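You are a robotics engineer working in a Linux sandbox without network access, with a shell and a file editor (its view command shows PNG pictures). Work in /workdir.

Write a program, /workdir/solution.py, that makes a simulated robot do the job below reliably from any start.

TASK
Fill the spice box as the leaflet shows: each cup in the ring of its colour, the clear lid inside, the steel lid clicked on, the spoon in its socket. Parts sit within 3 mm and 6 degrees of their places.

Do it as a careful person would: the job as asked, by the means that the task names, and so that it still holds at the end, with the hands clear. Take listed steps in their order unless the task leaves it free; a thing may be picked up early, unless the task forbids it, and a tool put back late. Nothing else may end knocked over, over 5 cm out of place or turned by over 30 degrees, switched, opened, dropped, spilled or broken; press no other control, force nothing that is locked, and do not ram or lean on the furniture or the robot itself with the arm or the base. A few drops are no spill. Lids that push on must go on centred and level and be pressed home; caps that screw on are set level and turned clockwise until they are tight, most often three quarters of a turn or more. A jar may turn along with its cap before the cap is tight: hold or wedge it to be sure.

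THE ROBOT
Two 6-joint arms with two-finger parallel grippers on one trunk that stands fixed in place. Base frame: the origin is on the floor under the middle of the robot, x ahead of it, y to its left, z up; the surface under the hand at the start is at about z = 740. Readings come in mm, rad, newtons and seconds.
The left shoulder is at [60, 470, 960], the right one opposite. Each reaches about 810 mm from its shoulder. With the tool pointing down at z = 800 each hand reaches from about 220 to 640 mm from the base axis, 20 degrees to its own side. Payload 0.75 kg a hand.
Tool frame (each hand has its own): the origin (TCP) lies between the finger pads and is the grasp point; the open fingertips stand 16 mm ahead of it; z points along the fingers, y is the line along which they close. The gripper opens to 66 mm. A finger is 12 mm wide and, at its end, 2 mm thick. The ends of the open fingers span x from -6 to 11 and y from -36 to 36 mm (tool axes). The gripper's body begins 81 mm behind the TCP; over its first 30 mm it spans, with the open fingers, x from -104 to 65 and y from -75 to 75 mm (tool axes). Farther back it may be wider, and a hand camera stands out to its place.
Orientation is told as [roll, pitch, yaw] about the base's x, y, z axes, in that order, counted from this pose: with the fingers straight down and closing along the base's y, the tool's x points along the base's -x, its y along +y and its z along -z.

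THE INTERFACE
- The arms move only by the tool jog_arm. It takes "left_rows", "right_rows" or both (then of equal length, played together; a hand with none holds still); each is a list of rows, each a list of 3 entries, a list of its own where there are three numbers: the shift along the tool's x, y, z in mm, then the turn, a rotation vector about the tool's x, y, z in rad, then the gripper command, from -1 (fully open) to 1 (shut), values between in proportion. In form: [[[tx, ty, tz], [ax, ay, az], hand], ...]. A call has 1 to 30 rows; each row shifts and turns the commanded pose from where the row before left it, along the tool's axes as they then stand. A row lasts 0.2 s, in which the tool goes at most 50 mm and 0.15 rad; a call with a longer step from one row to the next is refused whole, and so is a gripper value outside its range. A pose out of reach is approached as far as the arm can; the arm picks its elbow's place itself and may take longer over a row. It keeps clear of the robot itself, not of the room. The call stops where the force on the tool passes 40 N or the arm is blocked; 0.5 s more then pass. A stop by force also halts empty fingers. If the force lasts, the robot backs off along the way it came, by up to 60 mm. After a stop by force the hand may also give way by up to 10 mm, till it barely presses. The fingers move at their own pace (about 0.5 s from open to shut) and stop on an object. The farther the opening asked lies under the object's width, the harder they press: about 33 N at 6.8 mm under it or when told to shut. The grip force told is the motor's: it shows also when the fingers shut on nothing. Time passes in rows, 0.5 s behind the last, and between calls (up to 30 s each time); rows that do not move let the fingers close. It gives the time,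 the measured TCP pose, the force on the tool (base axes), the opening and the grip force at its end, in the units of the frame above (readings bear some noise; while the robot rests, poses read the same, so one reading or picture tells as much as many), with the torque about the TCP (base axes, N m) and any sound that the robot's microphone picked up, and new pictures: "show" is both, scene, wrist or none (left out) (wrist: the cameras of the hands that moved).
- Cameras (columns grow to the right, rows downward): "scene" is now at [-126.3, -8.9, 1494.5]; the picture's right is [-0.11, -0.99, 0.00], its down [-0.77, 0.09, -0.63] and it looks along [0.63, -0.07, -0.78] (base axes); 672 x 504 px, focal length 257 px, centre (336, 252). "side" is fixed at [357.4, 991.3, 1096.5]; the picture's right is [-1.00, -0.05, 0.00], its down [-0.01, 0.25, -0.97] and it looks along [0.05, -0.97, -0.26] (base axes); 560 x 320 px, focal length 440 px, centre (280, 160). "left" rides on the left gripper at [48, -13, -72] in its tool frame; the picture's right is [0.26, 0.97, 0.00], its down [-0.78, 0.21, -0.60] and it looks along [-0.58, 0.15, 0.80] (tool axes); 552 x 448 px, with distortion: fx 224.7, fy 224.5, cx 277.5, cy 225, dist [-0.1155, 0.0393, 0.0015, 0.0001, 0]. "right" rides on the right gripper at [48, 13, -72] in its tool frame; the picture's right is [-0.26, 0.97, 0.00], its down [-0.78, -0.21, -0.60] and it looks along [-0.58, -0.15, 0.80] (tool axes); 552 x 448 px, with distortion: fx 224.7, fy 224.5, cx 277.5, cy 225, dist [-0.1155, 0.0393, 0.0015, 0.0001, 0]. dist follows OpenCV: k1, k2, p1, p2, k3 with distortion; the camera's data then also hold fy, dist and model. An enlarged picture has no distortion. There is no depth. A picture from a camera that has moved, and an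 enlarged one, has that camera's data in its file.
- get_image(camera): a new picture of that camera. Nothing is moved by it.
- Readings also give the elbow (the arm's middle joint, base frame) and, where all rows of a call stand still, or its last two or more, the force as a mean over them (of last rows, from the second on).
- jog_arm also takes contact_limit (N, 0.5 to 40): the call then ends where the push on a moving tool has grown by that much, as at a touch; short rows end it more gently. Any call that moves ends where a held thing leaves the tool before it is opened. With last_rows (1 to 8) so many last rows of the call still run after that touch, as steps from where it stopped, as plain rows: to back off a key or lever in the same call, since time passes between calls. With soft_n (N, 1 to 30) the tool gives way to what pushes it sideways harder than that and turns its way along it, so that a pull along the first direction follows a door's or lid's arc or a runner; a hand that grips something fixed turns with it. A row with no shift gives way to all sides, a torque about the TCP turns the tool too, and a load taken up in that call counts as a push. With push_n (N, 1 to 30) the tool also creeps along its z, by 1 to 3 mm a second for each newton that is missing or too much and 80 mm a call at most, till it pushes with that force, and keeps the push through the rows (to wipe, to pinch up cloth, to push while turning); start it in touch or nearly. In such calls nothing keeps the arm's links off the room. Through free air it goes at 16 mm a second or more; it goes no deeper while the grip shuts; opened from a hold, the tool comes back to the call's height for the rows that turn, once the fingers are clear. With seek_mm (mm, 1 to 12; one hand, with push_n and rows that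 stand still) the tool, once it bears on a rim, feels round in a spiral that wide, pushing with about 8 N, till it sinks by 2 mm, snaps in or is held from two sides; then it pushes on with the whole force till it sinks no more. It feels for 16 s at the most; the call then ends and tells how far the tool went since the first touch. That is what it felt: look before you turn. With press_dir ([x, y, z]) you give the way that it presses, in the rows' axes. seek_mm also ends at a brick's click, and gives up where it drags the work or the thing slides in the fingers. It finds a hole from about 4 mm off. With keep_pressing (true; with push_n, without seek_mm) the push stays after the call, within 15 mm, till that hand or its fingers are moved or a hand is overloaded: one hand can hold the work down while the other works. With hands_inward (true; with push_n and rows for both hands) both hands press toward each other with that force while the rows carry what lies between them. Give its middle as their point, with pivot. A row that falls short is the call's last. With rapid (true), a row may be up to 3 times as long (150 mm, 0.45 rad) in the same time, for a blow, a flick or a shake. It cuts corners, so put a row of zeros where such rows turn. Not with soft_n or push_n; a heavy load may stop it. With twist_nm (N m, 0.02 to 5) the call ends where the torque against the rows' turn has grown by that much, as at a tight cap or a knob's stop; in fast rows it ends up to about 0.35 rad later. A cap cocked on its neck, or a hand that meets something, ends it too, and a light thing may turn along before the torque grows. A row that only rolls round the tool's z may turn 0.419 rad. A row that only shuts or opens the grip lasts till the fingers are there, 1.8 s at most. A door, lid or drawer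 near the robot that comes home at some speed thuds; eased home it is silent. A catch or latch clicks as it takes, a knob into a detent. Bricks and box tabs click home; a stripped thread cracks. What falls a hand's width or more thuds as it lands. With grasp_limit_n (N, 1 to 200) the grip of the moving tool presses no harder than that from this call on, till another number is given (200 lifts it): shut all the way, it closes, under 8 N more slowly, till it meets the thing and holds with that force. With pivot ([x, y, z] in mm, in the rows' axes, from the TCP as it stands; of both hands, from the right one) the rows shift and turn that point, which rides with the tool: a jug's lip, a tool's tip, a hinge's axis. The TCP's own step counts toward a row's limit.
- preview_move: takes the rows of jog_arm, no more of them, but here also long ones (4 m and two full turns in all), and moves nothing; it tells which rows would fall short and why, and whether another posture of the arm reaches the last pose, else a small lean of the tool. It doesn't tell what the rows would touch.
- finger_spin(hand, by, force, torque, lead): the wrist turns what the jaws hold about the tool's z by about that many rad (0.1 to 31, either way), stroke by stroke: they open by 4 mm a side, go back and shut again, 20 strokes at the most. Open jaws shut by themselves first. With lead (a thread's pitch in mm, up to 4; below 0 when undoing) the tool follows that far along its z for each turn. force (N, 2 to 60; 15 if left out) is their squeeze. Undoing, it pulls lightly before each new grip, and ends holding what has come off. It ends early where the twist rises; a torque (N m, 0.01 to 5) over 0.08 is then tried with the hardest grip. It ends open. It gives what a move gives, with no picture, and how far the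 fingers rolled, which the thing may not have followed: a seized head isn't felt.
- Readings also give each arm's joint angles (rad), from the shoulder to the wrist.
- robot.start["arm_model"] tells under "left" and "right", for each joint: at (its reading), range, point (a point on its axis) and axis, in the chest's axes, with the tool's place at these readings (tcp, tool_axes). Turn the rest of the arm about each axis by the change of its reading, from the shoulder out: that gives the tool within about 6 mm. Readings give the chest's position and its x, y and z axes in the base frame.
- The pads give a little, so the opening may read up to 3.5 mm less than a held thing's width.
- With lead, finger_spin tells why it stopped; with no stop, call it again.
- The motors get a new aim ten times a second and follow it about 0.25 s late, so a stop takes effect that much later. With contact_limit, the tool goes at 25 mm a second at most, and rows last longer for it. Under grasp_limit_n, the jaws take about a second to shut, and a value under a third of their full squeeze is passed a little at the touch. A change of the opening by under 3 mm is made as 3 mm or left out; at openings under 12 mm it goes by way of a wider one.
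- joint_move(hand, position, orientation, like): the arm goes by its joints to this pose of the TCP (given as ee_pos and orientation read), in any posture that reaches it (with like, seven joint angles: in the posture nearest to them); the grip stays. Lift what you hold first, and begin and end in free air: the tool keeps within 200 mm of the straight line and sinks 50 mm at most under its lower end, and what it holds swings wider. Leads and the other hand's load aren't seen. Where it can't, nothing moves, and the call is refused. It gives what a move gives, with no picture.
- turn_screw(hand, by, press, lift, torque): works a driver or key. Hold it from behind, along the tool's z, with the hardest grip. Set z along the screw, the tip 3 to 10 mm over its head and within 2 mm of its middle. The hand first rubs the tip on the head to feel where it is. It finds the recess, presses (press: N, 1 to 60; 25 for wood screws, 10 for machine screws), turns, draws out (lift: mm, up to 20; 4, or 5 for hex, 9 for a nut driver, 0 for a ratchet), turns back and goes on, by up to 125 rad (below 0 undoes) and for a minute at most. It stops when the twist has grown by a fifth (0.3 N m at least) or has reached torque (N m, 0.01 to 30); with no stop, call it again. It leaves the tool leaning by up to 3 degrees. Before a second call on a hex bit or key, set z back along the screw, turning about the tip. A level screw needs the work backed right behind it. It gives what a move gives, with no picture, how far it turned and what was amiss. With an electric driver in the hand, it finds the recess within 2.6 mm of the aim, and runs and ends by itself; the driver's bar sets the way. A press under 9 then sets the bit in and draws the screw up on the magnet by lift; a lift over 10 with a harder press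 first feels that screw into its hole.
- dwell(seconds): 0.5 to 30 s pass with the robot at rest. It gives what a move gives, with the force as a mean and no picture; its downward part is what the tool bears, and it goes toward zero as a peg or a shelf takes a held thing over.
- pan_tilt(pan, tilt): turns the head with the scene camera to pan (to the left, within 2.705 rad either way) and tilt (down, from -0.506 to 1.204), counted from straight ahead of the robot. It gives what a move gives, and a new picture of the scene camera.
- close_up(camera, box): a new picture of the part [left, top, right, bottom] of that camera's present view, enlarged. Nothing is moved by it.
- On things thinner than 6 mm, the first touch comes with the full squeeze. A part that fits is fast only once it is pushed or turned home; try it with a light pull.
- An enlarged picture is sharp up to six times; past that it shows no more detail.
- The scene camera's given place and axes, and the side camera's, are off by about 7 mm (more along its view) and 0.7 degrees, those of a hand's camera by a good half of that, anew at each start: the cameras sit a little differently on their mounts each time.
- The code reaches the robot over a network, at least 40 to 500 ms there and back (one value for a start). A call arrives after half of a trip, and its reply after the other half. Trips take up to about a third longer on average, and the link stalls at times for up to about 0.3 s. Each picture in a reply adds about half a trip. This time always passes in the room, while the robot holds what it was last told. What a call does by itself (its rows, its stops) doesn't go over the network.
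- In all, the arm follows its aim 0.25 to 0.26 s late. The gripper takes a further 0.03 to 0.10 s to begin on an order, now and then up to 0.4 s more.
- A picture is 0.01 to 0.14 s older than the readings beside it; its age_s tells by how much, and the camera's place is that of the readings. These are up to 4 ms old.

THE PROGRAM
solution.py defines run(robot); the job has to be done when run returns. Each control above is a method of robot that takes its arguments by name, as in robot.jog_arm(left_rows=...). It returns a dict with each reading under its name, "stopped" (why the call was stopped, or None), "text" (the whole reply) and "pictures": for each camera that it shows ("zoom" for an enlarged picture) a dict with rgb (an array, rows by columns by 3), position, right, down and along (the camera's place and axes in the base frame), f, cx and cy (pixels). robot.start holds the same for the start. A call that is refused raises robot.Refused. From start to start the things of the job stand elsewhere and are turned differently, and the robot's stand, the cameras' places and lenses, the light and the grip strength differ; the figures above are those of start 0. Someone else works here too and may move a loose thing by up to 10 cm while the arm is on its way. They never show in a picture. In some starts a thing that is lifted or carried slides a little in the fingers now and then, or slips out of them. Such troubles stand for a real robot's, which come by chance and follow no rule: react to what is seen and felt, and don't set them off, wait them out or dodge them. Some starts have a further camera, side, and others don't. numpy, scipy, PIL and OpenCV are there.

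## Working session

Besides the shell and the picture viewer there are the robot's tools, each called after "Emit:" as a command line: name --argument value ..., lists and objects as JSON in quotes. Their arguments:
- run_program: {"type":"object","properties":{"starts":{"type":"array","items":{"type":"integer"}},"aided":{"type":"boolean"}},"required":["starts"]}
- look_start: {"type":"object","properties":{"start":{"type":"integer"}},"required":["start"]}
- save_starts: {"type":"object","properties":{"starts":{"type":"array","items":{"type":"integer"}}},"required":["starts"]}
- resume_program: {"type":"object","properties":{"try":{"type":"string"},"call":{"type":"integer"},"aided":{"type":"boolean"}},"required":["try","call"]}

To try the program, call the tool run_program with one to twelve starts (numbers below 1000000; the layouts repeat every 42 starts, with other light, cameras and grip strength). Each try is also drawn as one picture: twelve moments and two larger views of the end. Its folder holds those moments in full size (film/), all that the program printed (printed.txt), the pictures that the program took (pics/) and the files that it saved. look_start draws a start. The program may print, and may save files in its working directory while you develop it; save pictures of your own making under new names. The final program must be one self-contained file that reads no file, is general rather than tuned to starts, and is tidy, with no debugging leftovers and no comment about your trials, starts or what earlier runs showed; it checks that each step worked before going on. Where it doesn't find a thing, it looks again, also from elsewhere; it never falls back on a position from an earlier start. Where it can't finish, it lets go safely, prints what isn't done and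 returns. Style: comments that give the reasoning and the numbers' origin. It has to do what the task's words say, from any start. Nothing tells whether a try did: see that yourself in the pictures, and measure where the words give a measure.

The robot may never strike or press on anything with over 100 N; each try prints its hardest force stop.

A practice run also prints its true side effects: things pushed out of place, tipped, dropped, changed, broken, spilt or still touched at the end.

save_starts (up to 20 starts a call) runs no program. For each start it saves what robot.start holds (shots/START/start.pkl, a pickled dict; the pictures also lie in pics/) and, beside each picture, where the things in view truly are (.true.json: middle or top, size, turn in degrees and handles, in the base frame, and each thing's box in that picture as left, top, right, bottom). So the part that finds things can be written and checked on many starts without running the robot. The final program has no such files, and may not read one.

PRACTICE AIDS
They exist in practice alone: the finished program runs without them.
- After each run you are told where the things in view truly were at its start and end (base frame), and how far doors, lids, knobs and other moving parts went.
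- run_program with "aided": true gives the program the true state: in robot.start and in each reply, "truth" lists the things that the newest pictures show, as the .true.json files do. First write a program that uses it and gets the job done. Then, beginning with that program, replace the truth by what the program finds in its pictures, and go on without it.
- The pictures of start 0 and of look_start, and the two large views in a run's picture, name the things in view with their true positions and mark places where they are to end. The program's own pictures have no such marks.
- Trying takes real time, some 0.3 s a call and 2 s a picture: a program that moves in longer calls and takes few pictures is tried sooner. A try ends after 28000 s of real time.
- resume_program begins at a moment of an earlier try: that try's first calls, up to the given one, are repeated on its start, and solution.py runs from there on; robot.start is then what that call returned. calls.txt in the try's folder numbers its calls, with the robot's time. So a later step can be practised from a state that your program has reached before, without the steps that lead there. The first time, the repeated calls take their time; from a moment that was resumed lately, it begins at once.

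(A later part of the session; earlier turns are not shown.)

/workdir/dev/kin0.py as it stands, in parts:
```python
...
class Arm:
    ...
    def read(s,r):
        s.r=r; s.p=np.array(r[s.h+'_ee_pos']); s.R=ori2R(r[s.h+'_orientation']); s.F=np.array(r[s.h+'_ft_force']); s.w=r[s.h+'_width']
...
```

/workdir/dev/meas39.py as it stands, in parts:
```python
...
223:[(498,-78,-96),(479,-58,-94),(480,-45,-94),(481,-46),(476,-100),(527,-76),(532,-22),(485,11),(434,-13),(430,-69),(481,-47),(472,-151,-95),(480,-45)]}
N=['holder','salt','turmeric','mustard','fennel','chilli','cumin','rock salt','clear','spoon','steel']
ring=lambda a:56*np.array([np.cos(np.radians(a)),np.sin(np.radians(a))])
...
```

Emit:
run_program --starts '[224,225,226,227,228,229,230,231,232,233,234,235]'

```text
start 224: the program ran to its end; ended at 514 s after 372 calls; force stops 0; side effects: none; picture: runs/040_start224/film.png
truly, at the start (base frame, mm): spice box middle [503.0, 27.0, 768.0], turned -88.0 degrees; cup holder middle [575.0, -337.0, 759.0], turned -92.0 degrees; salt cup middle [400.0, -220.0, 770.0], turned -90.0 degrees; turmeric cup middle [299.0, -355.0, 770.0], turned -85.0 degrees; mustard seed cup middle [409.0, -144.0, 770.0], turned 53.0 degrees; fennel cup middle [390.0, -297.0, 770.0], turned -90.0 degrees; chilli powder cup middle [598.0, -164.0, 770.0], turned 174.0 degrees; cumin cup middle [334.0, -224.0, 770.0], turned 128.0 degrees; rock salt cup middle [321.0, -47.0, 761.0], turned 101.0 degrees; clear inner lid middle [379.0, 238.0, 759.0], turned -88.0 degrees; spice spoon middle [315.0, -140.0, 791.0], turned -90.0 degrees; spice box lid middle [522.0, 370.0, 774.0], turned -88.0 degrees; spice board middle [450.0, -265.0, 755.0], turned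 -90.0 degrees; lid board middle [454.0, 307.0, 744.0], turned -88.0 degrees
truly, at the end (base frame, mm): spice box middle [479.0, 22.0, 768.0], turned -91.0 degrees; cup holder middle [479.0, 36.0, 755.0], turned -91.0 degrees; salt cup middle [478.0, 36.0, 766.0], turned -61.0 degrees; turmeric cup middle [478.0, -20.0, 766.0], turned -56.0 degrees; mustard seed cup middle [527.0, 6.0, 766.0], turned 142.0 degrees; fennel cup middle [528.0, 63.0, 766.0], turned -106.0 degrees; chilli powder cup middle [481.0, 92.0, 766.0], turned -141.0 degrees; cumin cup middle [432.0, 64.0, 766.0], turned 97.0 degrees; rock salt cup middle [430.0, 10.0, 766.0], turned 116.0 degrees; clear inner lid middle [480.0, 34.0, 798.0], turned -134.0 degrees; spice spoon middle [477.0, -71.0, 792.0], turned -92.0 degrees; spice box lid middle [480.0, 35.0, 813.0], turned -120.0 degrees; lid board middle [454.0, 307.0, 744.0], turned -88.0 degrees; spice board middle [450.0, -265.0, 755.0], turned -90.0 degrees; yellow t-shirt middle [633.0, -591.0, 772.0], its own corners (two of the hem, then the upper outer ends) [[554.0, -595.0, 741.0], [626.0, -587.0, 741.0], [682.0, -689.0, 741.0], [578.0, -514.0, 741.0]], the middle of its top edge [717.0, -614.0, 745.0], 21% lying open; blue napkin middle [642.0, 618.0, 765.0], its own corners [[600.0, 626.0, 741.0], [638.0, 728.0, 741.0], [592.0, 637.0, 789.0], [707.0, 494.0, 743.0]], 21% lying open
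The spice box is filled and closed, and the spoon is in its socket.

start 225: the program ran to its end; ended at 644 s after 407 calls; force stops 0; side effects: none; picture: runs/040_start225/film.png
truly, at the start (base frame, mm): spice box middle [476.0, 16.0, 768.0], turned -91.0 degrees; cup holder middle [573.0, -355.0, 756.0], turned -69.0 degrees; salt cup middle [400.0, -220.0, 770.0], turned -90.0 degrees; turmeric cup middle [243.0, -383.0, 761.0], turned 92.0 degrees; mustard seed cup middle [305.0, -52.0, 761.0], turned -75.0 degrees; fennel cup middle [390.0, -297.0, 770.0], turned -90.0 degrees; chilli powder cup middle [565.0, -204.0, 770.0], turned 89.0 degrees; cumin cup middle [304.0, -210.0, 770.0], turned 172.0 degrees; rock salt cup middle [484.0, -155.0, 770.0], turned 155.0 degrees; clear inner lid middle [384.0, 230.0, 759.0], turned -86.0 degrees; spice spoon middle [315.0, -140.0, 791.0], turned -90.0 degrees; spice box lid middle [523.0, 365.0, 774.0], turned -86.0 degrees; spice board middle [450.0, -265.0, 755.0], turned -90.0 degrees; lid board middle [457.0, 301.0, 744.0], turned -86.0 degrees
truly, at the end (base frame, mm): spice box middle [442.0, 18.0, 768.0], turned -89.0 degrees; cup holder middle [442.0, 31.0, 755.0], turned -88.0 degrees; salt cup middle [441.0, 30.0, 766.0], turned -88.0 degrees; turmeric cup middle [443.0, -26.0, 766.0], turned -22.0 degrees; mustard seed cup middle [492.0, 4.0, 766.0], turned -104.0 degrees; fennel cup middle [489.0, 60.0, 766.0], turned -120.0 degrees; chilli powder cup middle [439.0, 87.0, 766.0], turned 105.0 degrees; cumin cup middle [392.0, 58.0, 766.0], turned 174.0 degrees; rock salt cup middle [393.0, 2.0, 766.0], turned 142.0 degrees; clear inner lid middle [442.0, 30.0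, 798.0], turned -100.0 degrees; spice spoon middle [443.0, -75.0, 792.0], turned -89.0 degrees; spice box lid middle [441.0, 31.0, 813.0], turned -116.0 degrees; lid board middle [457.0, 301.0, 744.0], turned -86.0 degrees; spice board middle [450.0, -265.0, 755.0], turned -90.0 degrees; yellow t-shirt middle [633.0, -590.0, 772.0], its own corners (two of the hem, then the upper outer ends) [[554.0, -595.0, 741.0], [626.0, -587.0, 741.0], [682.0, -689.0, 741.0], [579.0, -513.0, 741.0]], the middle of its top edge [717.0, -613.0, 745.0], 21% lying open; blue napkin middle [641.0, 618.0, 765.0], its own corners [[600.0, 626.0, 741.0], [638.0, 728.0, 741.0], [592.0, 637.0, 789.0], [707.0, 494.0, 743.0]], 21% lying open
The spice box is filled and closed, and the spoon is in its socket.

start 226: the program ran to its end; ended at 630 s after 389 calls; force stops 0; side effects: none; picture: runs/040_start226/film.png
truly, at the start (base frame, mm): spice box middle [590.0, 18.0, 768.0], turned -90.0 degrees; cup holder middle [638.0, -370.0, 756.0], turned 86.0 degrees; salt cup middle [495.0, -220.0, 770.0], turned -90.0 degrees; turmeric cup middle [410.0, -402.0, 770.0], turned 74.0 degrees; mustard seed cup middle [416.0, -216.0, 770.0], turned -177.0 degrees; fennel cup middle [485.0, -297.0, 770.0], turned -90.0 degrees; chilli powder cup middle [659.0, -144.0, 770.0], turned -90.0 degrees; cumin cup middle [592.0, -204.0, 770.0], turned -180.0 degrees; rock salt cup middle [560.0, -143.0, 770.0], turned -162.0 degrees; clear inner lid middle [472.0, 251.0, 759.0], turned -96.0 degrees; spice spoon middle [409.0, -140.0, 791.0], turned -90.0 degrees; spice box lid middle [634.0, 360.0, 774.0], turned -96.0 degrees; spice board middle [545.0, -264.0, 755.0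], turned -90.0 degrees
truly, at the end (base frame, mm): spice box middle [567.0, 16.0, 768.0], turned -92.0 degrees; cup holder middle [568.0, 30.0, 755.0], turned -92.0 degrees; salt cup middle [568.0, 29.0, 766.0], turned -77.0 degrees; turmeric cup middle [566.0, -27.0, 766.0], turned 146.0 degrees; mustard seed cup middle [616.0, 0.0, 766.0], turned 45.0 degrees; fennel cup middle [617.0, 56.0, 766.0], turned -106.0 degrees; chilli powder cup middle [570.0, 85.0, 766.0], turned -63.0 degrees; cumin cup middle [521.0, 58.0, 766.0], turned -92.0 degrees; rock salt cup middle [518.0, 4.0, 766.0], turned 150.0 degrees; clear inner lid middle [569.0, 29.0, 798.0], turned -115.0 degrees; spice spoon middle [564.0, -76.0, 792.0], turned -93.0 degrees; spice box lid middle [568.0, 29.0, 813.0], turned -128.0 degrees; lid board middle [557.0, 308.0, 744.0], turned -96.0 degrees; spice board middle [544.0, -264.0, 755.0], turned -90.0 degrees
The spice box is filled and closed, and the spoon is in its socket.

start 227: the program ran to its end; ended at 534 s after 369 calls; force stops 0; side effects: none; picture: runs/040_start227/film.png
truly, at the start (base frame, mm): spice box middle [475.0, 72.0, 768.0], turned -86.0 degrees; cup holder middle [556.0, -310.0, 759.0], turned 108.0 degrees; salt cup middle [398.0, -176.0, 770.0], turned -89.0 degrees; turmeric cup middle [395.0, -366.0, 770.0], turned 63.0 degrees; mustard seed cup middle [322.0, -6.0, 761.0], turned -91.0 degrees; fennel cup middle [398.0, -236.0, 770.0], turned -172.0 degrees; chilli powder cup middle [559.0, -138.0, 770.0], turned -104.0 degrees; cumin cup middle [331.0, -187.0, 770.0], turned 44.0 degrees; rock salt cup middle [463.0, -100.0, 770.0], turned 177.0 degrees; clear inner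 lid middle [354.0, 310.0, 759.0], turned -94.0 degrees; spice spoon middle [311.0, -97.0, 791.0], turned -89.0 degrees; spice box lid middle [511.0, 425.0, 774.0], turned -94.0 degrees; spice board middle [449.0, -220.0, 755.0], turned -89.0 degrees; lid board middle [437.0, 370.0, 744.0], turned -94.0 degrees
truly, at the end (base frame, mm): spice box middle [446.0, 69.0, 768.0], turned -83.0 degrees; cup holder middle [444.0, 82.0, 755.0], turned -83.0 degrees; salt cup middle [444.0, 81.0, 766.0], turned -81.0 degrees; turmeric cup middle [450.0, 26.0, 766.0], turned 143.0 degrees; mustard seed cup middle [497.0, 61.0, 766.0], turned -98.0 degrees; fennel cup middle [488.0, 115.0, 766.0], turned 167.0 degrees; chilli powder cup middle [437.0, 137.0, 766.0], turned -98.0 degrees; cumin cup middle [393.0, 104.0, 766.0], turned 21.0 degrees; rock salt cup middle [399.0, 47.0, 766.0], turned 169.0 degrees; clear inner lid middle [445.0, 82.0, 798.0], turned -118.0 degrees; spice spoon middle [456.0, -25.0, 792.0], turned -84.0 degrees; spice box lid middle [444.0, 82.0, 813.0], turned -148.0 degrees; lid board middle [437.0, 370.0, 744.0], turned -94.0 degrees; yellow t-shirt middle [633.0, -541.0, 772.0], its own corners (two of the hem, then the upper outer ends) [[554.0, -545.0, 741.0], [626.0, -537.0, 741.0], [682.0, -639.0, 741.0], [578.0, -464.0, 741.0]], the middle of its top edge [717.0, -564.0, 745.0], 21% lying open; spice board middle [449.0, -219.0, 755.0], turned -89.0 degrees; blue napkin middle [642.0, 668.0, 765.0], its own corners [[600.0, 676.0, 741.0], [638.0, 778.0, 741.0], [592.0, 687.0, 789.0], [707.0, 544.0, 743.0]], 21% lying open
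The spice box is filled and closed, and the spoon is in its socket.

start 228: the program ran to its end; ended at 657 s after 376 calls; force stops 0; side effects: none; picture: runs/040_start228/film.png
truly, at the start (base frame, mm): spice box middle [490.0, 18.0, 768.0], turned -90.0 degrees; cup holder middle [559.0, -369.0, 759.0], turned -27.0 degrees; salt cup middle [401.0, -238.0, 770.0], turned -87.0 degrees; turmeric cup middle [365.0, -388.0, 770.0], turned -101.0 degrees; mustard seed cup middle [468.0, -211.0, 770.0], turned -153.0 degrees; fennel cup middle [396.0, -316.0, 770.0], turned -87.0 degrees; chilli powder cup middle [592.0, -143.0, 770.0], turned -165.0 degrees; cumin cup middle [292.0, -250.0, 770.0], turned 141.0 degrees; rock salt cup middle [314.0, -15.0, 761.0], turned -97.0 degrees; clear inner lid middle [360.0, 225.0, 759.0], turned -89.0 degrees; spice spoon middle [312.0, -163.0, 791.0], turned -87.0 degrees; spice box lid middle [505.0, 355.0, 774.0], turned -89.0 degrees; lid board middle [436.0, 293.0, 744.0], turned -89.0 degrees; spice board middle [454.0, -280.0, 755.0], turned -87.0 degrees
truly, at the end (base frame, mm): spice box middle [473.0, 5.0, 768.0], turned -89.0 degrees; cup holder middle [472.0, 18.0, 755.0], turned -90.0 degrees; salt cup middle [474.0, 18.0, 766.0], turned -100.0 degrees; turmeric cup middle [472.0, -37.0, 766.0], turned -24.0 degrees; mustard seed cup middle [521.0, -10.0, 766.0], turned 118.0 degrees; fennel cup middle [522.0, 47.0, 766.0], turned -116.0 degrees; chilli powder cup middle [473.0, 74.0, 766.0], turned -133.0 degrees; cumin cup middle [423.0, 45.0, 766.0], turned 18.0 degrees; rock salt cup middle [425.0, -9.0, 766.0], turned -81.0 degrees; clear inner lid middle [471.0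, 19.0, 798.0], turned -42.0 degrees; spice spoon middle [473.0, -88.0, 792.0], turned -89.0 degrees; spice box lid middle [472.0, 18.0, 813.0], turned -117.0 degrees; lid board middle [436.0, 293.0, 744.0], turned -89.0 degrees; spice board middle [454.0, -280.0, 755.0], turned -87.0 degrees; yellow t-shirt middle [633.0, -591.0, 772.0], its own corners (two of the hem, then the upper outer ends) [[554.0, -595.0, 741.0], [626.0, -587.0, 741.0], [682.0, -689.0, 741.0], [578.0, -514.0, 741.0]], the middle of its top edge [717.0, -614.0, 745.0], 21% lying open; blue napkin middle [642.0, 618.0, 765.0], its own corners [[600.0, 626.0, 741.0], [638.0, 728.0, 741.0], [592.0, 637.0, 789.0], [707.0, 494.0, 743.0]], 21% lying open
Trouble: the right hand does not see the mustard where it should be.
The spice box is filled and closed, and the spoon is in its socket.

start 229: the program ran to its end; ended at 509 s after 352 calls; force stops 0; side effects: none; picture: runs/040_start229/film.png
truly, at the start (base frame, mm): spice box middle [490.0, -82.0, 768.0], turned -90.0 degrees; cup holder middle [524.0, -455.0, 759.0], turned -93.0 degrees; salt cup middle [404.0, -337.0, 770.0], turned -93.0 degrees; turmeric cup middle [321.0, -460.0, 770.0], turned -96.0 degrees; mustard seed cup middle [472.0, -250.0, 770.0], turned -11.0 degrees; fennel cup middle [390.0, -414.0, 770.0], turned -93.0 degrees; chilli powder cup middle [544.0, -306.0, 770.0], turned -171.0 degrees; cumin cup middle [293.0, -354.0, 770.0], turned 65.0 degrees; rock salt cup middle [323.0, -111.0, 761.0], turned 126.0 degrees; clear inner lid middle [359.0, 151.0, 759.0], turned -94.0 degrees; spice spoon middle [323.0, -253.0, 791.0], turned -93.0 degrees; spice box lid middle [516.0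, 266.0, 774.0], turned -94.0 degrees; spice board middle [451.0, -385.0, 755.0], turned -93.0 degrees; lid board middle [442.0, 211.0, 744.0], turned -94.0 degrees
truly, at the end (base frame, mm): spice box middle [466.0, -76.0, 768.0], turned -92.0 degrees; cup holder middle [467.0, -62.0, 755.0], turned -93.0 degrees; salt cup middle [467.0, -63.0, 766.0], turned -95.0 degrees; turmeric cup middle [464.0, -119.0, 766.0], turned -54.0 degrees; mustard seed cup middle [514.0, -93.0, 766.0], turned -163.0 degrees; fennel cup middle [516.0, -38.0, 766.0], turned -111.0 degrees; chilli powder cup middle [470.0, -6.0, 766.0], turned -84.0 degrees; cumin cup middle [420.0, -32.0, 766.0], turned 48.0 degrees; rock salt cup middle [417.0, -88.0, 766.0], turned 109.0 degrees; clear inner lid middle [467.0, -64.0, 798.0], turned -66.0 degrees; spice spoon middle [461.0, -170.0, 792.0], turned -93.0 degrees; spice box lid middle [467.0, -63.0, 813.0], turned -110.0 degrees; spice board middle [451.0, -385.0, 755.0], turned -93.0 degrees; blue napkin middle [642.0, 518.0, 765.0], its own corners [[600.0, 526.0, 741.0], [638.0, 628.0, 741.0], [592.0, 537.0, 789.0], [707.0, 394.0, 743.0]], 21% lying open; yellow t-shirt middle [633.0, -691.0, 772.0], its own corners (two of the hem, then the upper outer ends) [[554.0, -695.0, 741.0], [626.0, -687.0, 741.0], [682.0, -789.0, 741.0], [578.0, -614.0, 741.0]], the middle of its top edge [717.0, -714.0, 745.0], 21% lying open; lid board middle [442.0, 211.0, 744.0], turned -94.0 degrees
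The spice box is filled and closed, and the spoon is in its socket.

start 230: the program ran to its end; ended at 713 s after 455 calls; force stops 0; side effects: none; picture: runs/040_start230/film.png
truly, at the start (base frame, mm): spice box middle [523.0, 29.0, 768.0], turned -85.0 degrees; cup holder middle [554.0, -346.0, 759.0], turned 65.0 degrees; salt cup middle [400.0, -220.0, 770.0], turned -90.0 degrees; turmeric cup middle [269.0, -325.0, 766.0], turned -84.0 degrees; mustard seed cup middle [476.0, -162.0, 770.0], turned -173.0 degrees; fennel cup middle [395.0, -285.0, 770.0], turned -123.0 degrees; chilli powder cup middle [604.0, -150.0, 770.0], turned 141.0 degrees; cumin cup middle [314.0, -221.0, 770.0], turned -165.0 degrees; rock salt cup middle [395.0, -145.0, 770.0], turned -90.0 degrees; clear inner lid middle [358.0, 247.0, 759.0], turned -86.0 degrees; spice spoon middle [315.0, -140.0, 791.0], turned -90.0 degrees; spice box lid middle [497.0, 383.0, 774.0], turned -86.0 degrees; spice board middle [450.0, -265.0, 755.0], turned -90.0 degrees; lid board middle [431.0, 318.0, 744.0], turned -86.0 degrees; spice box leaflet middle [785.0, 64.0, 873.0], turned -78.0 degrees
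truly, at the end (base frame, mm): spice box middle [508.0, 23.0, 768.0], turned -86.0 degrees; cup holder middle [506.0, 35.0, 755.0], turned -86.0 degrees; salt cup middle [506.0, 35.0, 766.0], turned -100.0 degrees; turmeric cup middle [510.0, -21.0, 766.0], turned -177.0 degrees; mustard seed cup middle [556.0, 12.0, 766.0], turned 49.0 degrees; fennel cup middle [552.0, 66.0, 766.0], turned -69.0 degrees; chilli powder cup middle [502.0, 91.0, 766.0], turned -170.0 degrees; cumin cup middle [456.0, 59.0, 766.0], turned 109.0 degrees; rock salt cup middle [459.0, 3.0, 766.0], turned 171.0 degrees; clear inner lid middle [507.0, 35.0, 798.0], turned -52.0 degrees; spice spoon middle [515.0, -69.0, 792.0], turned -86.0 degrees; spice box lid middle [507.0, 36.0, 813.0], turned -129.0 degrees; lid board middle [431.0, 318.0, 744.0], turned -86.0 degrees; spice board middle [450.0, -265.0, 755.0], turned -90.0 degrees; yellow t-shirt middle [633.0, -591.0, 772.0], its own corners (two of the hem, then the upper outer ends) [[554.0, -595.0, 741.0], [626.0, -587.0, 741.0], [682.0, -689.0, 741.0], [578.0, -514.0, 741.0]], the middle of its top edge [717.0, -614.0, 745.0], 21% lying open; blue napkin middle [642.0, 618.0, 765.0], its own corners [[600.0, 626.0, 741.0], [638.0, 728.0, 741.0], [592.0, 637.0, 789.0], [707.0, 494.0, 743.0]], 21% lying open
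Trouble: stopped in row 11 (right hand): the held thing left the tool.
The spice box is filled and closed, and the spoon is in its socket.

start 231: the program ran to its end; ended at 529 s after 353 calls; force stops 0; side effects: none; picture: runs/040_start231/film.png
truly, at the start (base frame, mm): spice box middle [472.0, 19.0, 768.0], turned -86.0 degrees; cup holder middle [541.0, -371.0, 759.0], turned -120.0 degrees; salt cup middle [387.0, -236.0, 770.0], turned 85.0 degrees; turmeric cup middle [309.0, -356.0, 770.0], turned 11.0 degrees; mustard seed cup middle [282.0, -21.0, 761.0], turned -119.0 degrees; fennel cup middle [384.0, -326.0, 770.0], turned 34.0 degrees; chilli powder cup middle [596.0, -199.0, 770.0], turned 125.0 degrees; cumin cup middle [321.0, -202.0, 770.0], turned -92.0 degrees; rock salt cup middle [459.0, -181.0, 770.0], turned -129.0 degrees; clear inner lid middle [372.0, 241.0, 759.0], turned -92.0 degrees; spice spoon middle [315.0, -140.0, 791.0], turned -90.0 degrees; spice box lid middle [524.0, 363.0, 774.0], turned -92.0 degrees; spice board middle [450.0, -265.0, 755.0], turned -90.0 degrees; lid board middle [452.0, 305.0, 744.0], turned -92.0 degrees
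truly, at the end (base frame, mm): spice box middle [445.0, 21.0, 768.0], turned -87.0 degrees; cup holder middle [444.0, 34.0, 755.0], turned -87.0 degrees; salt cup middle [444.0, 33.0, 766.0], turned 146.0 degrees; turmeric cup middle [446.0, -23.0, 766.0], turned 44.0 degrees; mustard seed cup middle [494.0, 8.0, 766.0], turned -162.0 degrees; fennel cup middle [491.0, 64.0, 766.0], turned 94.0 degrees; chilli powder cup middle [441.0, 92.0, 766.0], turned 172.0 degrees; cumin cup middle [394.0, 59.0, 766.0], turned -91.0 degrees; rock salt cup middle [397.0, 4.0, 766.0], turned -127.0 degrees; clear inner lid middle [444.0, 33.0, 798.0], turned -105.0 degrees; spice spoon middle [448.0, -72.0, 792.0], turned -87.0 degrees; spice box lid middle [444.0, 34.0, 813.0], turned -134.0 degrees; lid board middle [452.0, 305.0, 744.0], turned -92.0 degrees; spice board middle [450.0, -265.0, 755.0], turned -90.0 degrees; yellow t-shirt middle [633.0, -591.0, 772.0], its own corners (two of the hem, then the upper outer ends) [[554.0, -595.0, 741.0], [626.0, -587.0, 741.0], [682.0, -689.0, 741.0], [578.0, -514.0, 741.0]], the middle of its top edge [717.0, -614.0, 745.0], 21% lying open; blue napkin middle [642.0, 618.0, 765.0], its own corners [[600.0, 626.0, 741.0], [638.0, 728.0, 741.0], [592.0, 637.0, 789.0], [707.0, 494.0, 743.0]], 21% lying open
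The spice box is filled and closed, and the spoon is in its socket.

start 232: the program ran to its end; ended at 673 s after 406 calls; force stops 0; side effects: none; picture: runs/040_start232/film.png
truly, at the start (base frame, mm): spice box middle [490.0, 68.0, 768.0], turned -90.0 degrees; cup holder middle [571.0, -276.0, 759.0], turned 94.0 degrees; salt cup middle [396.0, -171.0, 770.0], turned -89.0 degrees; turmeric cup middle [349.0, -368.0, 770.0], turned -139.0 degrees; mustard seed cup middle [444.0, -89.0, 770.0], turned -78.0 degrees; fennel cup middle [388.0, -248.0, 770.0], turned -89.0 degrees; chilli powder cup middle [585.0, -110.0, 770.0], turned 43.0 degrees; cumin cup middle [315.0, -174.0, 770.0], turned 57.0 degrees; rock salt cup middle [311.0, 3.0, 761.0], turned -113.0 degrees; clear inner lid middle [360.0, 278.0, 759.0], turned -88.0 degrees; spice spoon middle [309.0, -93.0, 791.0], turned -89.0 degrees; spice box lid middle [504.0, 409.0, 774.0], turned -88.0 degrees; spice board middle [447.0, -215.0, 755.0], turned -89.0 degrees; lid board middle [436.0, 347.0, 744.0], turned -88.0 degrees
truly, at the end (base frame, mm): spice box middle [452.0, 52.0, 768.0], turned -90.0 degrees; cup holder middle [452.0, 66.0, 755.0], turned -91.0 degrees; salt cup middle [453.0, 65.0, 766.0], turned -73.0 degrees; turmeric cup middle [451.0, 10.0, 766.0], turned -73.0 degrees; mustard seed cup middle [501.0, 37.0, 766.0], turned -152.0 degrees; fennel cup middle [500.0, 92.0, 766.0], turned -118.0 degrees; chilli powder cup middle [452.0, 121.0, 766.0], turned 74.0 degrees; cumin cup middle [404.0, 94.0, 766.0], turned 27.0 degrees; rock salt cup middle [403.0, 37.0, 766.0], turned -37.0 degrees; clear inner lid middle [452.0, 66.0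, 798.0], turned -117.0 degrees; spice spoon middle [453.0, -41.0, 792.0], turned -90.0 degrees; spice box lid middle [452.0, 65.0, 813.0], turned -131.0 degrees; lid board middle [436.0, 347.0, 744.0], turned -88.0 degrees; yellow t-shirt middle [633.0, -541.0, 772.0], its own corners (two of the hem, then the upper outer ends) [[554.0, -545.0, 741.0], [626.0, -537.0, 741.0], [682.0, -639.0, 741.0], [578.0, -464.0, 741.0]], the middle of its top edge [717.0, -564.0, 745.0], 21% lying open; blue napkin middle [642.0, 668.0, 765.0], its own corners [[600.0, 676.0, 741.0], [638.0, 778.0, 741.0], [592.0, 687.0, 789.0], [707.0, 544.0, 743.0]], 21% lying open; spice board middle [447.0, -216.0, 755.0], turned -88.0 degrees
The spice box is filled and closed, and the spoon is in its socket.

start 233: the program ran to its end; ended at 669 s after 420 calls; force stops 0; side effects: none; picture: runs/040_start233/film.png
truly, at the start (base frame, mm): spice box middle [478.0, 26.0, 768.0], turned -89.0 degrees; cup holder middle [556.0, -366.0, 756.0], turned 123.0 degrees; salt cup middle [400.0, -220.0, 770.0], turned -90.0 degrees; turmeric cup middle [390.0, -375.0, 770.0], turned -90.0 degrees; mustard seed cup middle [510.0, -135.0, 770.0], turned -90.0 degrees; fennel cup middle [390.0, -297.0, 770.0], turned -90.0 degrees; chilli powder cup middle [563.0, -194.0, 770.0], turned 5.0 degrees; cumin cup middle [308.0, -196.0, 770.0], turned -124.0 degrees; rock salt cup middle [308.0, -39.0, 761.0], turned -43.0 degrees; clear inner lid middle [372.0, 242.0, 759.0], turned -86.0 degrees; spice spoon middle [315.0, -140.0, 791.0], turned -90.0 degrees; spice box lid middle [511.0, 378.0, 774.0], turned -86.0 degrees; spice board middle [450.0, -265.0, 755.0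], turned -90.0 degrees; lid board middle [445.0, 313.0, 744.0], turned -86.0 degrees
truly, at the end (base frame, mm): spice box middle [449.0, 10.0, 768.0], turned -92.0 degrees; cup holder middle [450.0, 23.0, 755.0], turned -93.0 degrees; salt cup middle [450.0, 22.0, 766.0], turned -94.0 degrees; turmeric cup middle [448.0, -34.0, 766.0], turned -17.0 degrees; mustard seed cup middle [498.0, -7.0, 766.0], turned -121.0 degrees; fennel cup middle [499.0, 48.0, 766.0], turned -82.0 degrees; chilli powder cup middle [452.0, 78.0, 766.0], turned 48.0 degrees; cumin cup middle [403.0, 53.0, 766.0], turned -109.0 degrees; rock salt cup middle [399.0, -4.0, 766.0], turned -32.0 degrees; clear inner lid middle [449.0, 23.0, 798.0], turned -117.0 degrees; spice spoon middle [446.0, -83.0, 792.0], turned -93.0 degrees; spice box lid middle [450.0, 23.0, 813.0], turned -119.0 degrees; lid board middle [445.0, 313.0, 744.0], turned -86.0 degrees; spice board middle [450.0, -265.0, 755.0], turned -90.0 degrees; yellow t-shirt middle [633.0, -591.0, 772.0], its own corners (two of the hem, then the upper outer ends) [[554.0, -595.0, 741.0], [626.0, -587.0, 741.0], [682.0, -689.0, 741.0], [578.0, -514.0, 741.0]], the middle of its top edge [717.0, -614.0, 745.0], 21% lying open; blue napkin middle [642.0, 618.0, 765.0], its own corners [[600.0, 626.0, 741.0], [638.0, 728.0, 741.0], [592.0, 637.0, 789.0], [707.0, 494.0, 743.0]], 21% lying open
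Trouble: stopped in row 4 (right hand): the held thing left the tool.
The spice box is filled and closed, and the spoon is in its socket.

start 234: the program ran to its end; ended at 574 s after 352 calls; force stops 0; side effects: none; picture: runs/040_start234/film.png
truly, at the start (base frame, mm): spice box middle [490.0, 18.0, 768.0], turned -90.0 degrees; cup holder middle [573.0, -350.0, 756.0], turned -171.0 degrees; salt cup middle [400.0, -220.0, 770.0], turned -90.0 degrees; turmeric cup middle [362.0, -365.0, 770.0], turned 139.0 degrees; mustard seed cup middle [490.0, -156.0, 770.0], turned -1.0 degrees; fennel cup middle [434.0, -338.0, 770.0], turned 170.0 degrees; chilli powder cup middle [597.0, -134.0, 770.0], turned 20.0 degrees; cumin cup middle [320.0, -255.0, 770.0], turned -90.0 degrees; rock salt cup middle [326.0, -43.0, 761.0], turned -151.0 degrees; clear inner lid middle [355.0, 248.0, 759.0], turned -95.0 degrees; spice spoon middle [315.0, -140.0, 791.0], turned -90.0 degrees; spice box lid middle [515.0, 360.0, 774.0], turned -95.0 degrees; spice board middle [450.0, -265.0, 755.0], turned -90.0 degrees; lid board middle [439.0, 307.0, 744.0], turned -95.0 degrees
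truly, at the end (base frame, mm): spice box middle [458.0, 3.0, 768.0], turned -87.0 degrees; cup holder middle [457.0, 16.0, 755.0], turned -87.0 degrees; salt cup middle [456.0, 16.0, 766.0], turned -56.0 degrees; turmeric cup middle [458.0, -41.0, 766.0], turned -143.0 degrees; mustard seed cup middle [506.0, -9.0, 766.0], turned -28.0 degrees; fennel cup middle [503.0, 46.0, 766.0], turned -127.0 degrees; chilli powder cup middle [454.0, 73.0, 766.0], turned 53.0 degrees; cumin cup middle [408.0, 41.0, 766.0], turned -162.0 degrees; rock salt cup middle [410.0, -14.0, 766.0], turned -133.0 degrees; clear inner lid middle [457.0, 15.0, 798.0], turned -77.0 degrees; spice spoon middle [462.0, -90.0, 792.0], turned -87.0 degrees; spice box lid middle [457.0, 16.0, 813.0], turned -119.0 degrees; lid board middle [439.0, 307.0, 744.0], turned -95.0 degrees; spice board middle [450.0, -265.0, 755.0], turned -90.0 degrees; yellow t-shirt middle [633.0, -591.0, 772.0], its own corners (two of the hem, then the upper outer ends) [[554.0, -595.0, 741.0], [626.0, -587.0, 741.0], [682.0, -689.0, 741.0], [578.0, -514.0, 741.0]], the middle of its top edge [717.0, -614.0, 745.0], 21% lying open; blue napkin middle [642.0, 618.0, 765.0], its own corners [[600.0, 626.0, 741.0], [638.0, 728.0, 741.0], [592.0, 637.0, 789.0], [707.0, 494.0, 743.0]], 21% lying open
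The spice box is filled and closed, and the spoon is in its socket.

start 235: the program ran to its end; ended at 620 s after 441 calls; force stops 0; side effects: none; picture: runs/040_start235/film.png
truly, at the start (base frame, mm): spice box middle [490.0, 18.0, 768.0], turned -90.0 degrees; cup holder middle [527.0, -331.0, 759.0], turned -90.0 degrees; salt cup middle [400.0, -220.0, 770.0], turned -90.0 degrees; turmeric cup middle [300.0, -351.0, 770.0], turned -35.0 degrees; mustard seed cup middle [490.0, -164.0, 770.0], turned 132.0 degrees; fennel cup middle [390.0, -366.0, 770.0], turned 101.0 degrees; chilli powder cup middle [557.0, -188.0, 770.0], turned -174.0 degrees; cumin cup middle [319.0, -17.0, 761.0], turned -47.0 degrees; rock salt cup middle [402.0, -124.0, 770.0], turned 147.0 degrees; clear inner lid middle [376.0, 233.0, 759.0], turned -91.0 degrees; spice spoon middle [315.0, -140.0, 791.0], turned -90.0 degrees; spice box lid middle [525.0, 358.0, 774.0], turned -91.0 degrees; spice board middle [450.0, -265.0, 755.0], turned -90.0 degrees; lid board middle [454.0, 298.0, 744.0], turned -91.0 degrees
truly, at the end (base frame, mm): spice box middle [461.0, 21.0, 768.0], turned -91.0 degrees; cup holder middle [461.0, 35.0, 755.0], turned -91.0 degrees; salt cup middle [462.0, 36.0, 766.0], turned -62.0 degrees; turmeric cup middle [460.0, -20.0, 766.0], turned -7.0 degrees; mustard seed cup middle [508.0, 5.0, 766.0], turned 176.0 degrees; fennel cup middle [511.0, 61.0, 766.0], turned 70.0 degrees; chilli powder cup middle [464.0, 91.0, 766.0], turned -158.0 degrees; cumin cup middle [413.0, 63.0, 766.0], turned -64.0 degrees; rock salt cup middle [412.0, 9.0, 766.0], turned 85.0 degrees; clear inner lid middle [461.0, 33.0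, 798.0], turned -76.0 degrees; spice spoon middle [459.0, -72.0, 792.0], turned -92.0 degrees; spice box lid middle [461.0, 34.0, 813.0], turned -121.0 degrees; lid board middle [454.0, 298.0, 744.0], turned -91.0 degrees; spice board middle [450.0, -265.0, 755.0], turned -90.0 degrees; yellow t-shirt middle [633.0, -591.0, 772.0], its own corners (two of the hem, then the upper outer ends) [[554.0, -595.0, 741.0], [626.0, -587.0, 741.0], [682.0, -689.0, 741.0], [578.0, -514.0, 741.0]], the middle of its top edge [717.0, -614.0, 745.0], 21% lying open; blue napkin middle [642.0, 618.0, 765.0], its own corners [[600.0, 626.0, 741.0], [638.0, 728.0, 741.0], [592.0, 637.0, 789.0], [707.0, 494.0, 743.0]], 21% lying open
Trouble: stopped in row 6 (right hand): the held thing left the tool.
Trouble: stopped in row 4 (left hand): the held thing left the tool.
The spice box is filled and closed, and the spoon is in its socket.
```

```bash
cd /workdir/dev; cmp ../solution.py good039.py && echo "solution.py is the tested version"; cmp ../solution.py ../runs/040_start235/solution.py && echo "same as in the last try"
python3 - <<'E'
src=open('meas39.py').read(); a=src.index('D={'); b=src.index("N=['holder'")
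D='''D={224:[(503,27,-88),(479,22,-91),(479,36,-91),(478,36),(478,-20),(527,6),(528,63),(481,92),(432,64),(430,10),(480,34),(477,-71,-92),(480,35)],
225:[(476,16,-91),(442,18,-89),(442,31,-88),(441,30),(443,-26),(492,4),(489,60),(439,87),(392,58),(393,2),(442,30),(443,-75,-89),(441,31)],
226:[(590,18,-90),(567,16,-92),(568,30,-92),(568,29),(566,-27),(616,0),(617,56),(570,85),(521,58),(518,4),(569,29),(564,-76,-93),(568,29)],
227:[(475,72,-86),(446,69,-83),(444,82,-83),(444,81),(450,26),(497,61),(488,115),(437,137),(393,104),(399,47),(445,82),(456,-25,-84),(444,82)],
228:[(490,18,-90),(473,5,-89),(472,18,-90),(474,18),(472,-37),(521,-10),(522,47),(473,74),(423,45),(425,-9),(471,19),(473,-88,-89),(472,18)],
229:[(490,-82,-90),(466,-76,-92),(467,-62,-93),(467,-63),(464,-119),(514,-93),(516,-38),(470,-6),(420,-32),(417,-88),(467,-64),(461,-170,-93),(467,-63)],
230:[(523,29,-85),(508,23,-86),(506,35,-86),(506,35),(510,-21),(556,12),(552,66),(502,91),(456,59),(459,3),(507,35),(515,-69,-86),(507,36)],
231:[(472,19,-86),(445,21,-87),(444,34,-87),(444,33),(446,-23),(494,8),(491,64),(441,92),(394,59),(397,4),(444,33),(448,-72,-87),(444,34)],
232:[(490,68,-90),(452,52,-90),(452,66,-91),(453,65),(451,10),(501,37),(500,92),(452,121),(404,94),(403,37),(452,66),(453,-41,-90),(452,65)],
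233:[(478,26,-89),(449,10,-92),(450,23,-93),(450,22),(448,-34),(498,-7),(499,48),(452,78),(403,53),(399,-4),(449,23),(446,-83,-93),(450,23)],
234:[(490,18,-90),(458,3,-87),(457,16,-87),(456,16),(458,-41),(506,-9),(503,46),(454,73),(408,41),(410,-14),(457,15),(462,-90,-87),(457,16)],
235:[(490,18,-90),(461,21,-91),(461,35,-91),(462,36),(460,-20),(508,5),(511,61),(464,91),(413,63),(412,9),(461,33),(459,-72,-92),(461,34)]}
'''
exec(src[:a]+D+src[b:])
from PIL import Image
M=Image.new('RGB',(4*330,3*200))
for k,s in enumerate(range(224,236)):
    im=Image.open(f'/workdir/runs/040_start{s}/film.png'); M.paste(im.crop((120,670,530,880)).resize((330,200)),(k%4*330,k//4*200))
M.save('/workdir/dev/m.png')
E
grep -H Trouble ../runs/039_*/printed.txt ../runs/040_*/printed.txt | sed 's/.*runs.//'
```

```text
solution.py is the tested version
same as in the last try
224 worst rock salt 2.2 mm; holder +0 deg, spoon -1 deg; box 25 mm, -3 deg from its start
225 worst chilli 1.8 mm; holder +1 deg, spoon +0 deg; box 34 mm, +2 deg from its start
226 worst clear 1.5 mm; holder +0 deg, spoon -1 deg; box 23 mm, -2 deg from its start
227 worst spoon 1.9 mm; holder +0 deg, spoon -1 deg; box 29 mm, +3 deg from its start
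228 worst clear 2.0 mm; holder -1 deg, spoon +0 deg; box 21 mm, +1 deg from its start
229 worst chilli 1.9 mm; holder -1 deg, spoon -1 deg; box 25 mm, -2 deg from its start
230 worst rock salt 2.3 mm; holder +0 deg, spoon +0 deg; box 16 mm, -1 deg from its start
231 worst chilli 2.1 mm; holder +0 deg, spoon +0 deg; box 27 mm, -1 deg from its start
232 worst turmeric 1.4 mm; holder -1 deg, spoon +0 deg; box 41 mm, +0 deg from its start
233 worst fennel 1.3 mm; holder -1 deg, spoon -1 deg; box 33 mm, -3 deg from its start
234 worst turmeric 2.5 mm; holder +0 deg, spoon +0 deg; box 35 mm, +3 deg from its start
235 worst rock salt 2.2 mm; holder +0 deg, spoon -1 deg; box 29 mm, -1 deg from its start
039_start215/printed.txt:Trouble: the right hand does not see the salt where it should be.
039_start221/printed.txt:Trouble: the right hand does not see the fennel where it should be.
039_start223/printed.txt:Trouble: the hand does not get the mustard over its place.
040_start228/printed.txt:Trouble: the right hand does not see the mustard where it should be.
040_start230/printed.txt:Trouble: stopped in row 11 (right hand): the held thing left the tool.
040_start233/printed.txt:Trouble: stopped in row 4 (right hand): the held thing left the tool.
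040_start235/printed.txt:Trouble: stopped in row 6 (right hand): the held thing left the tool.
040_start235/printed.txt:Trouble: stopped in row 4 (left hand): the held thing left the tool.
```

View /workdir/dev/m.png

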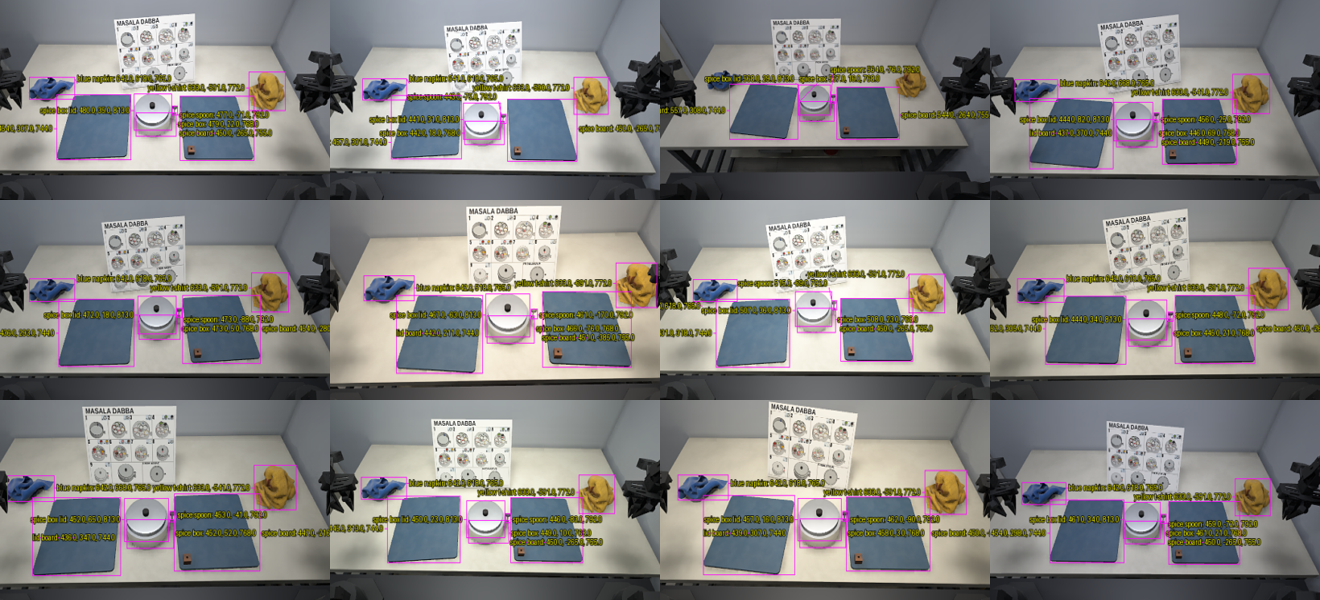

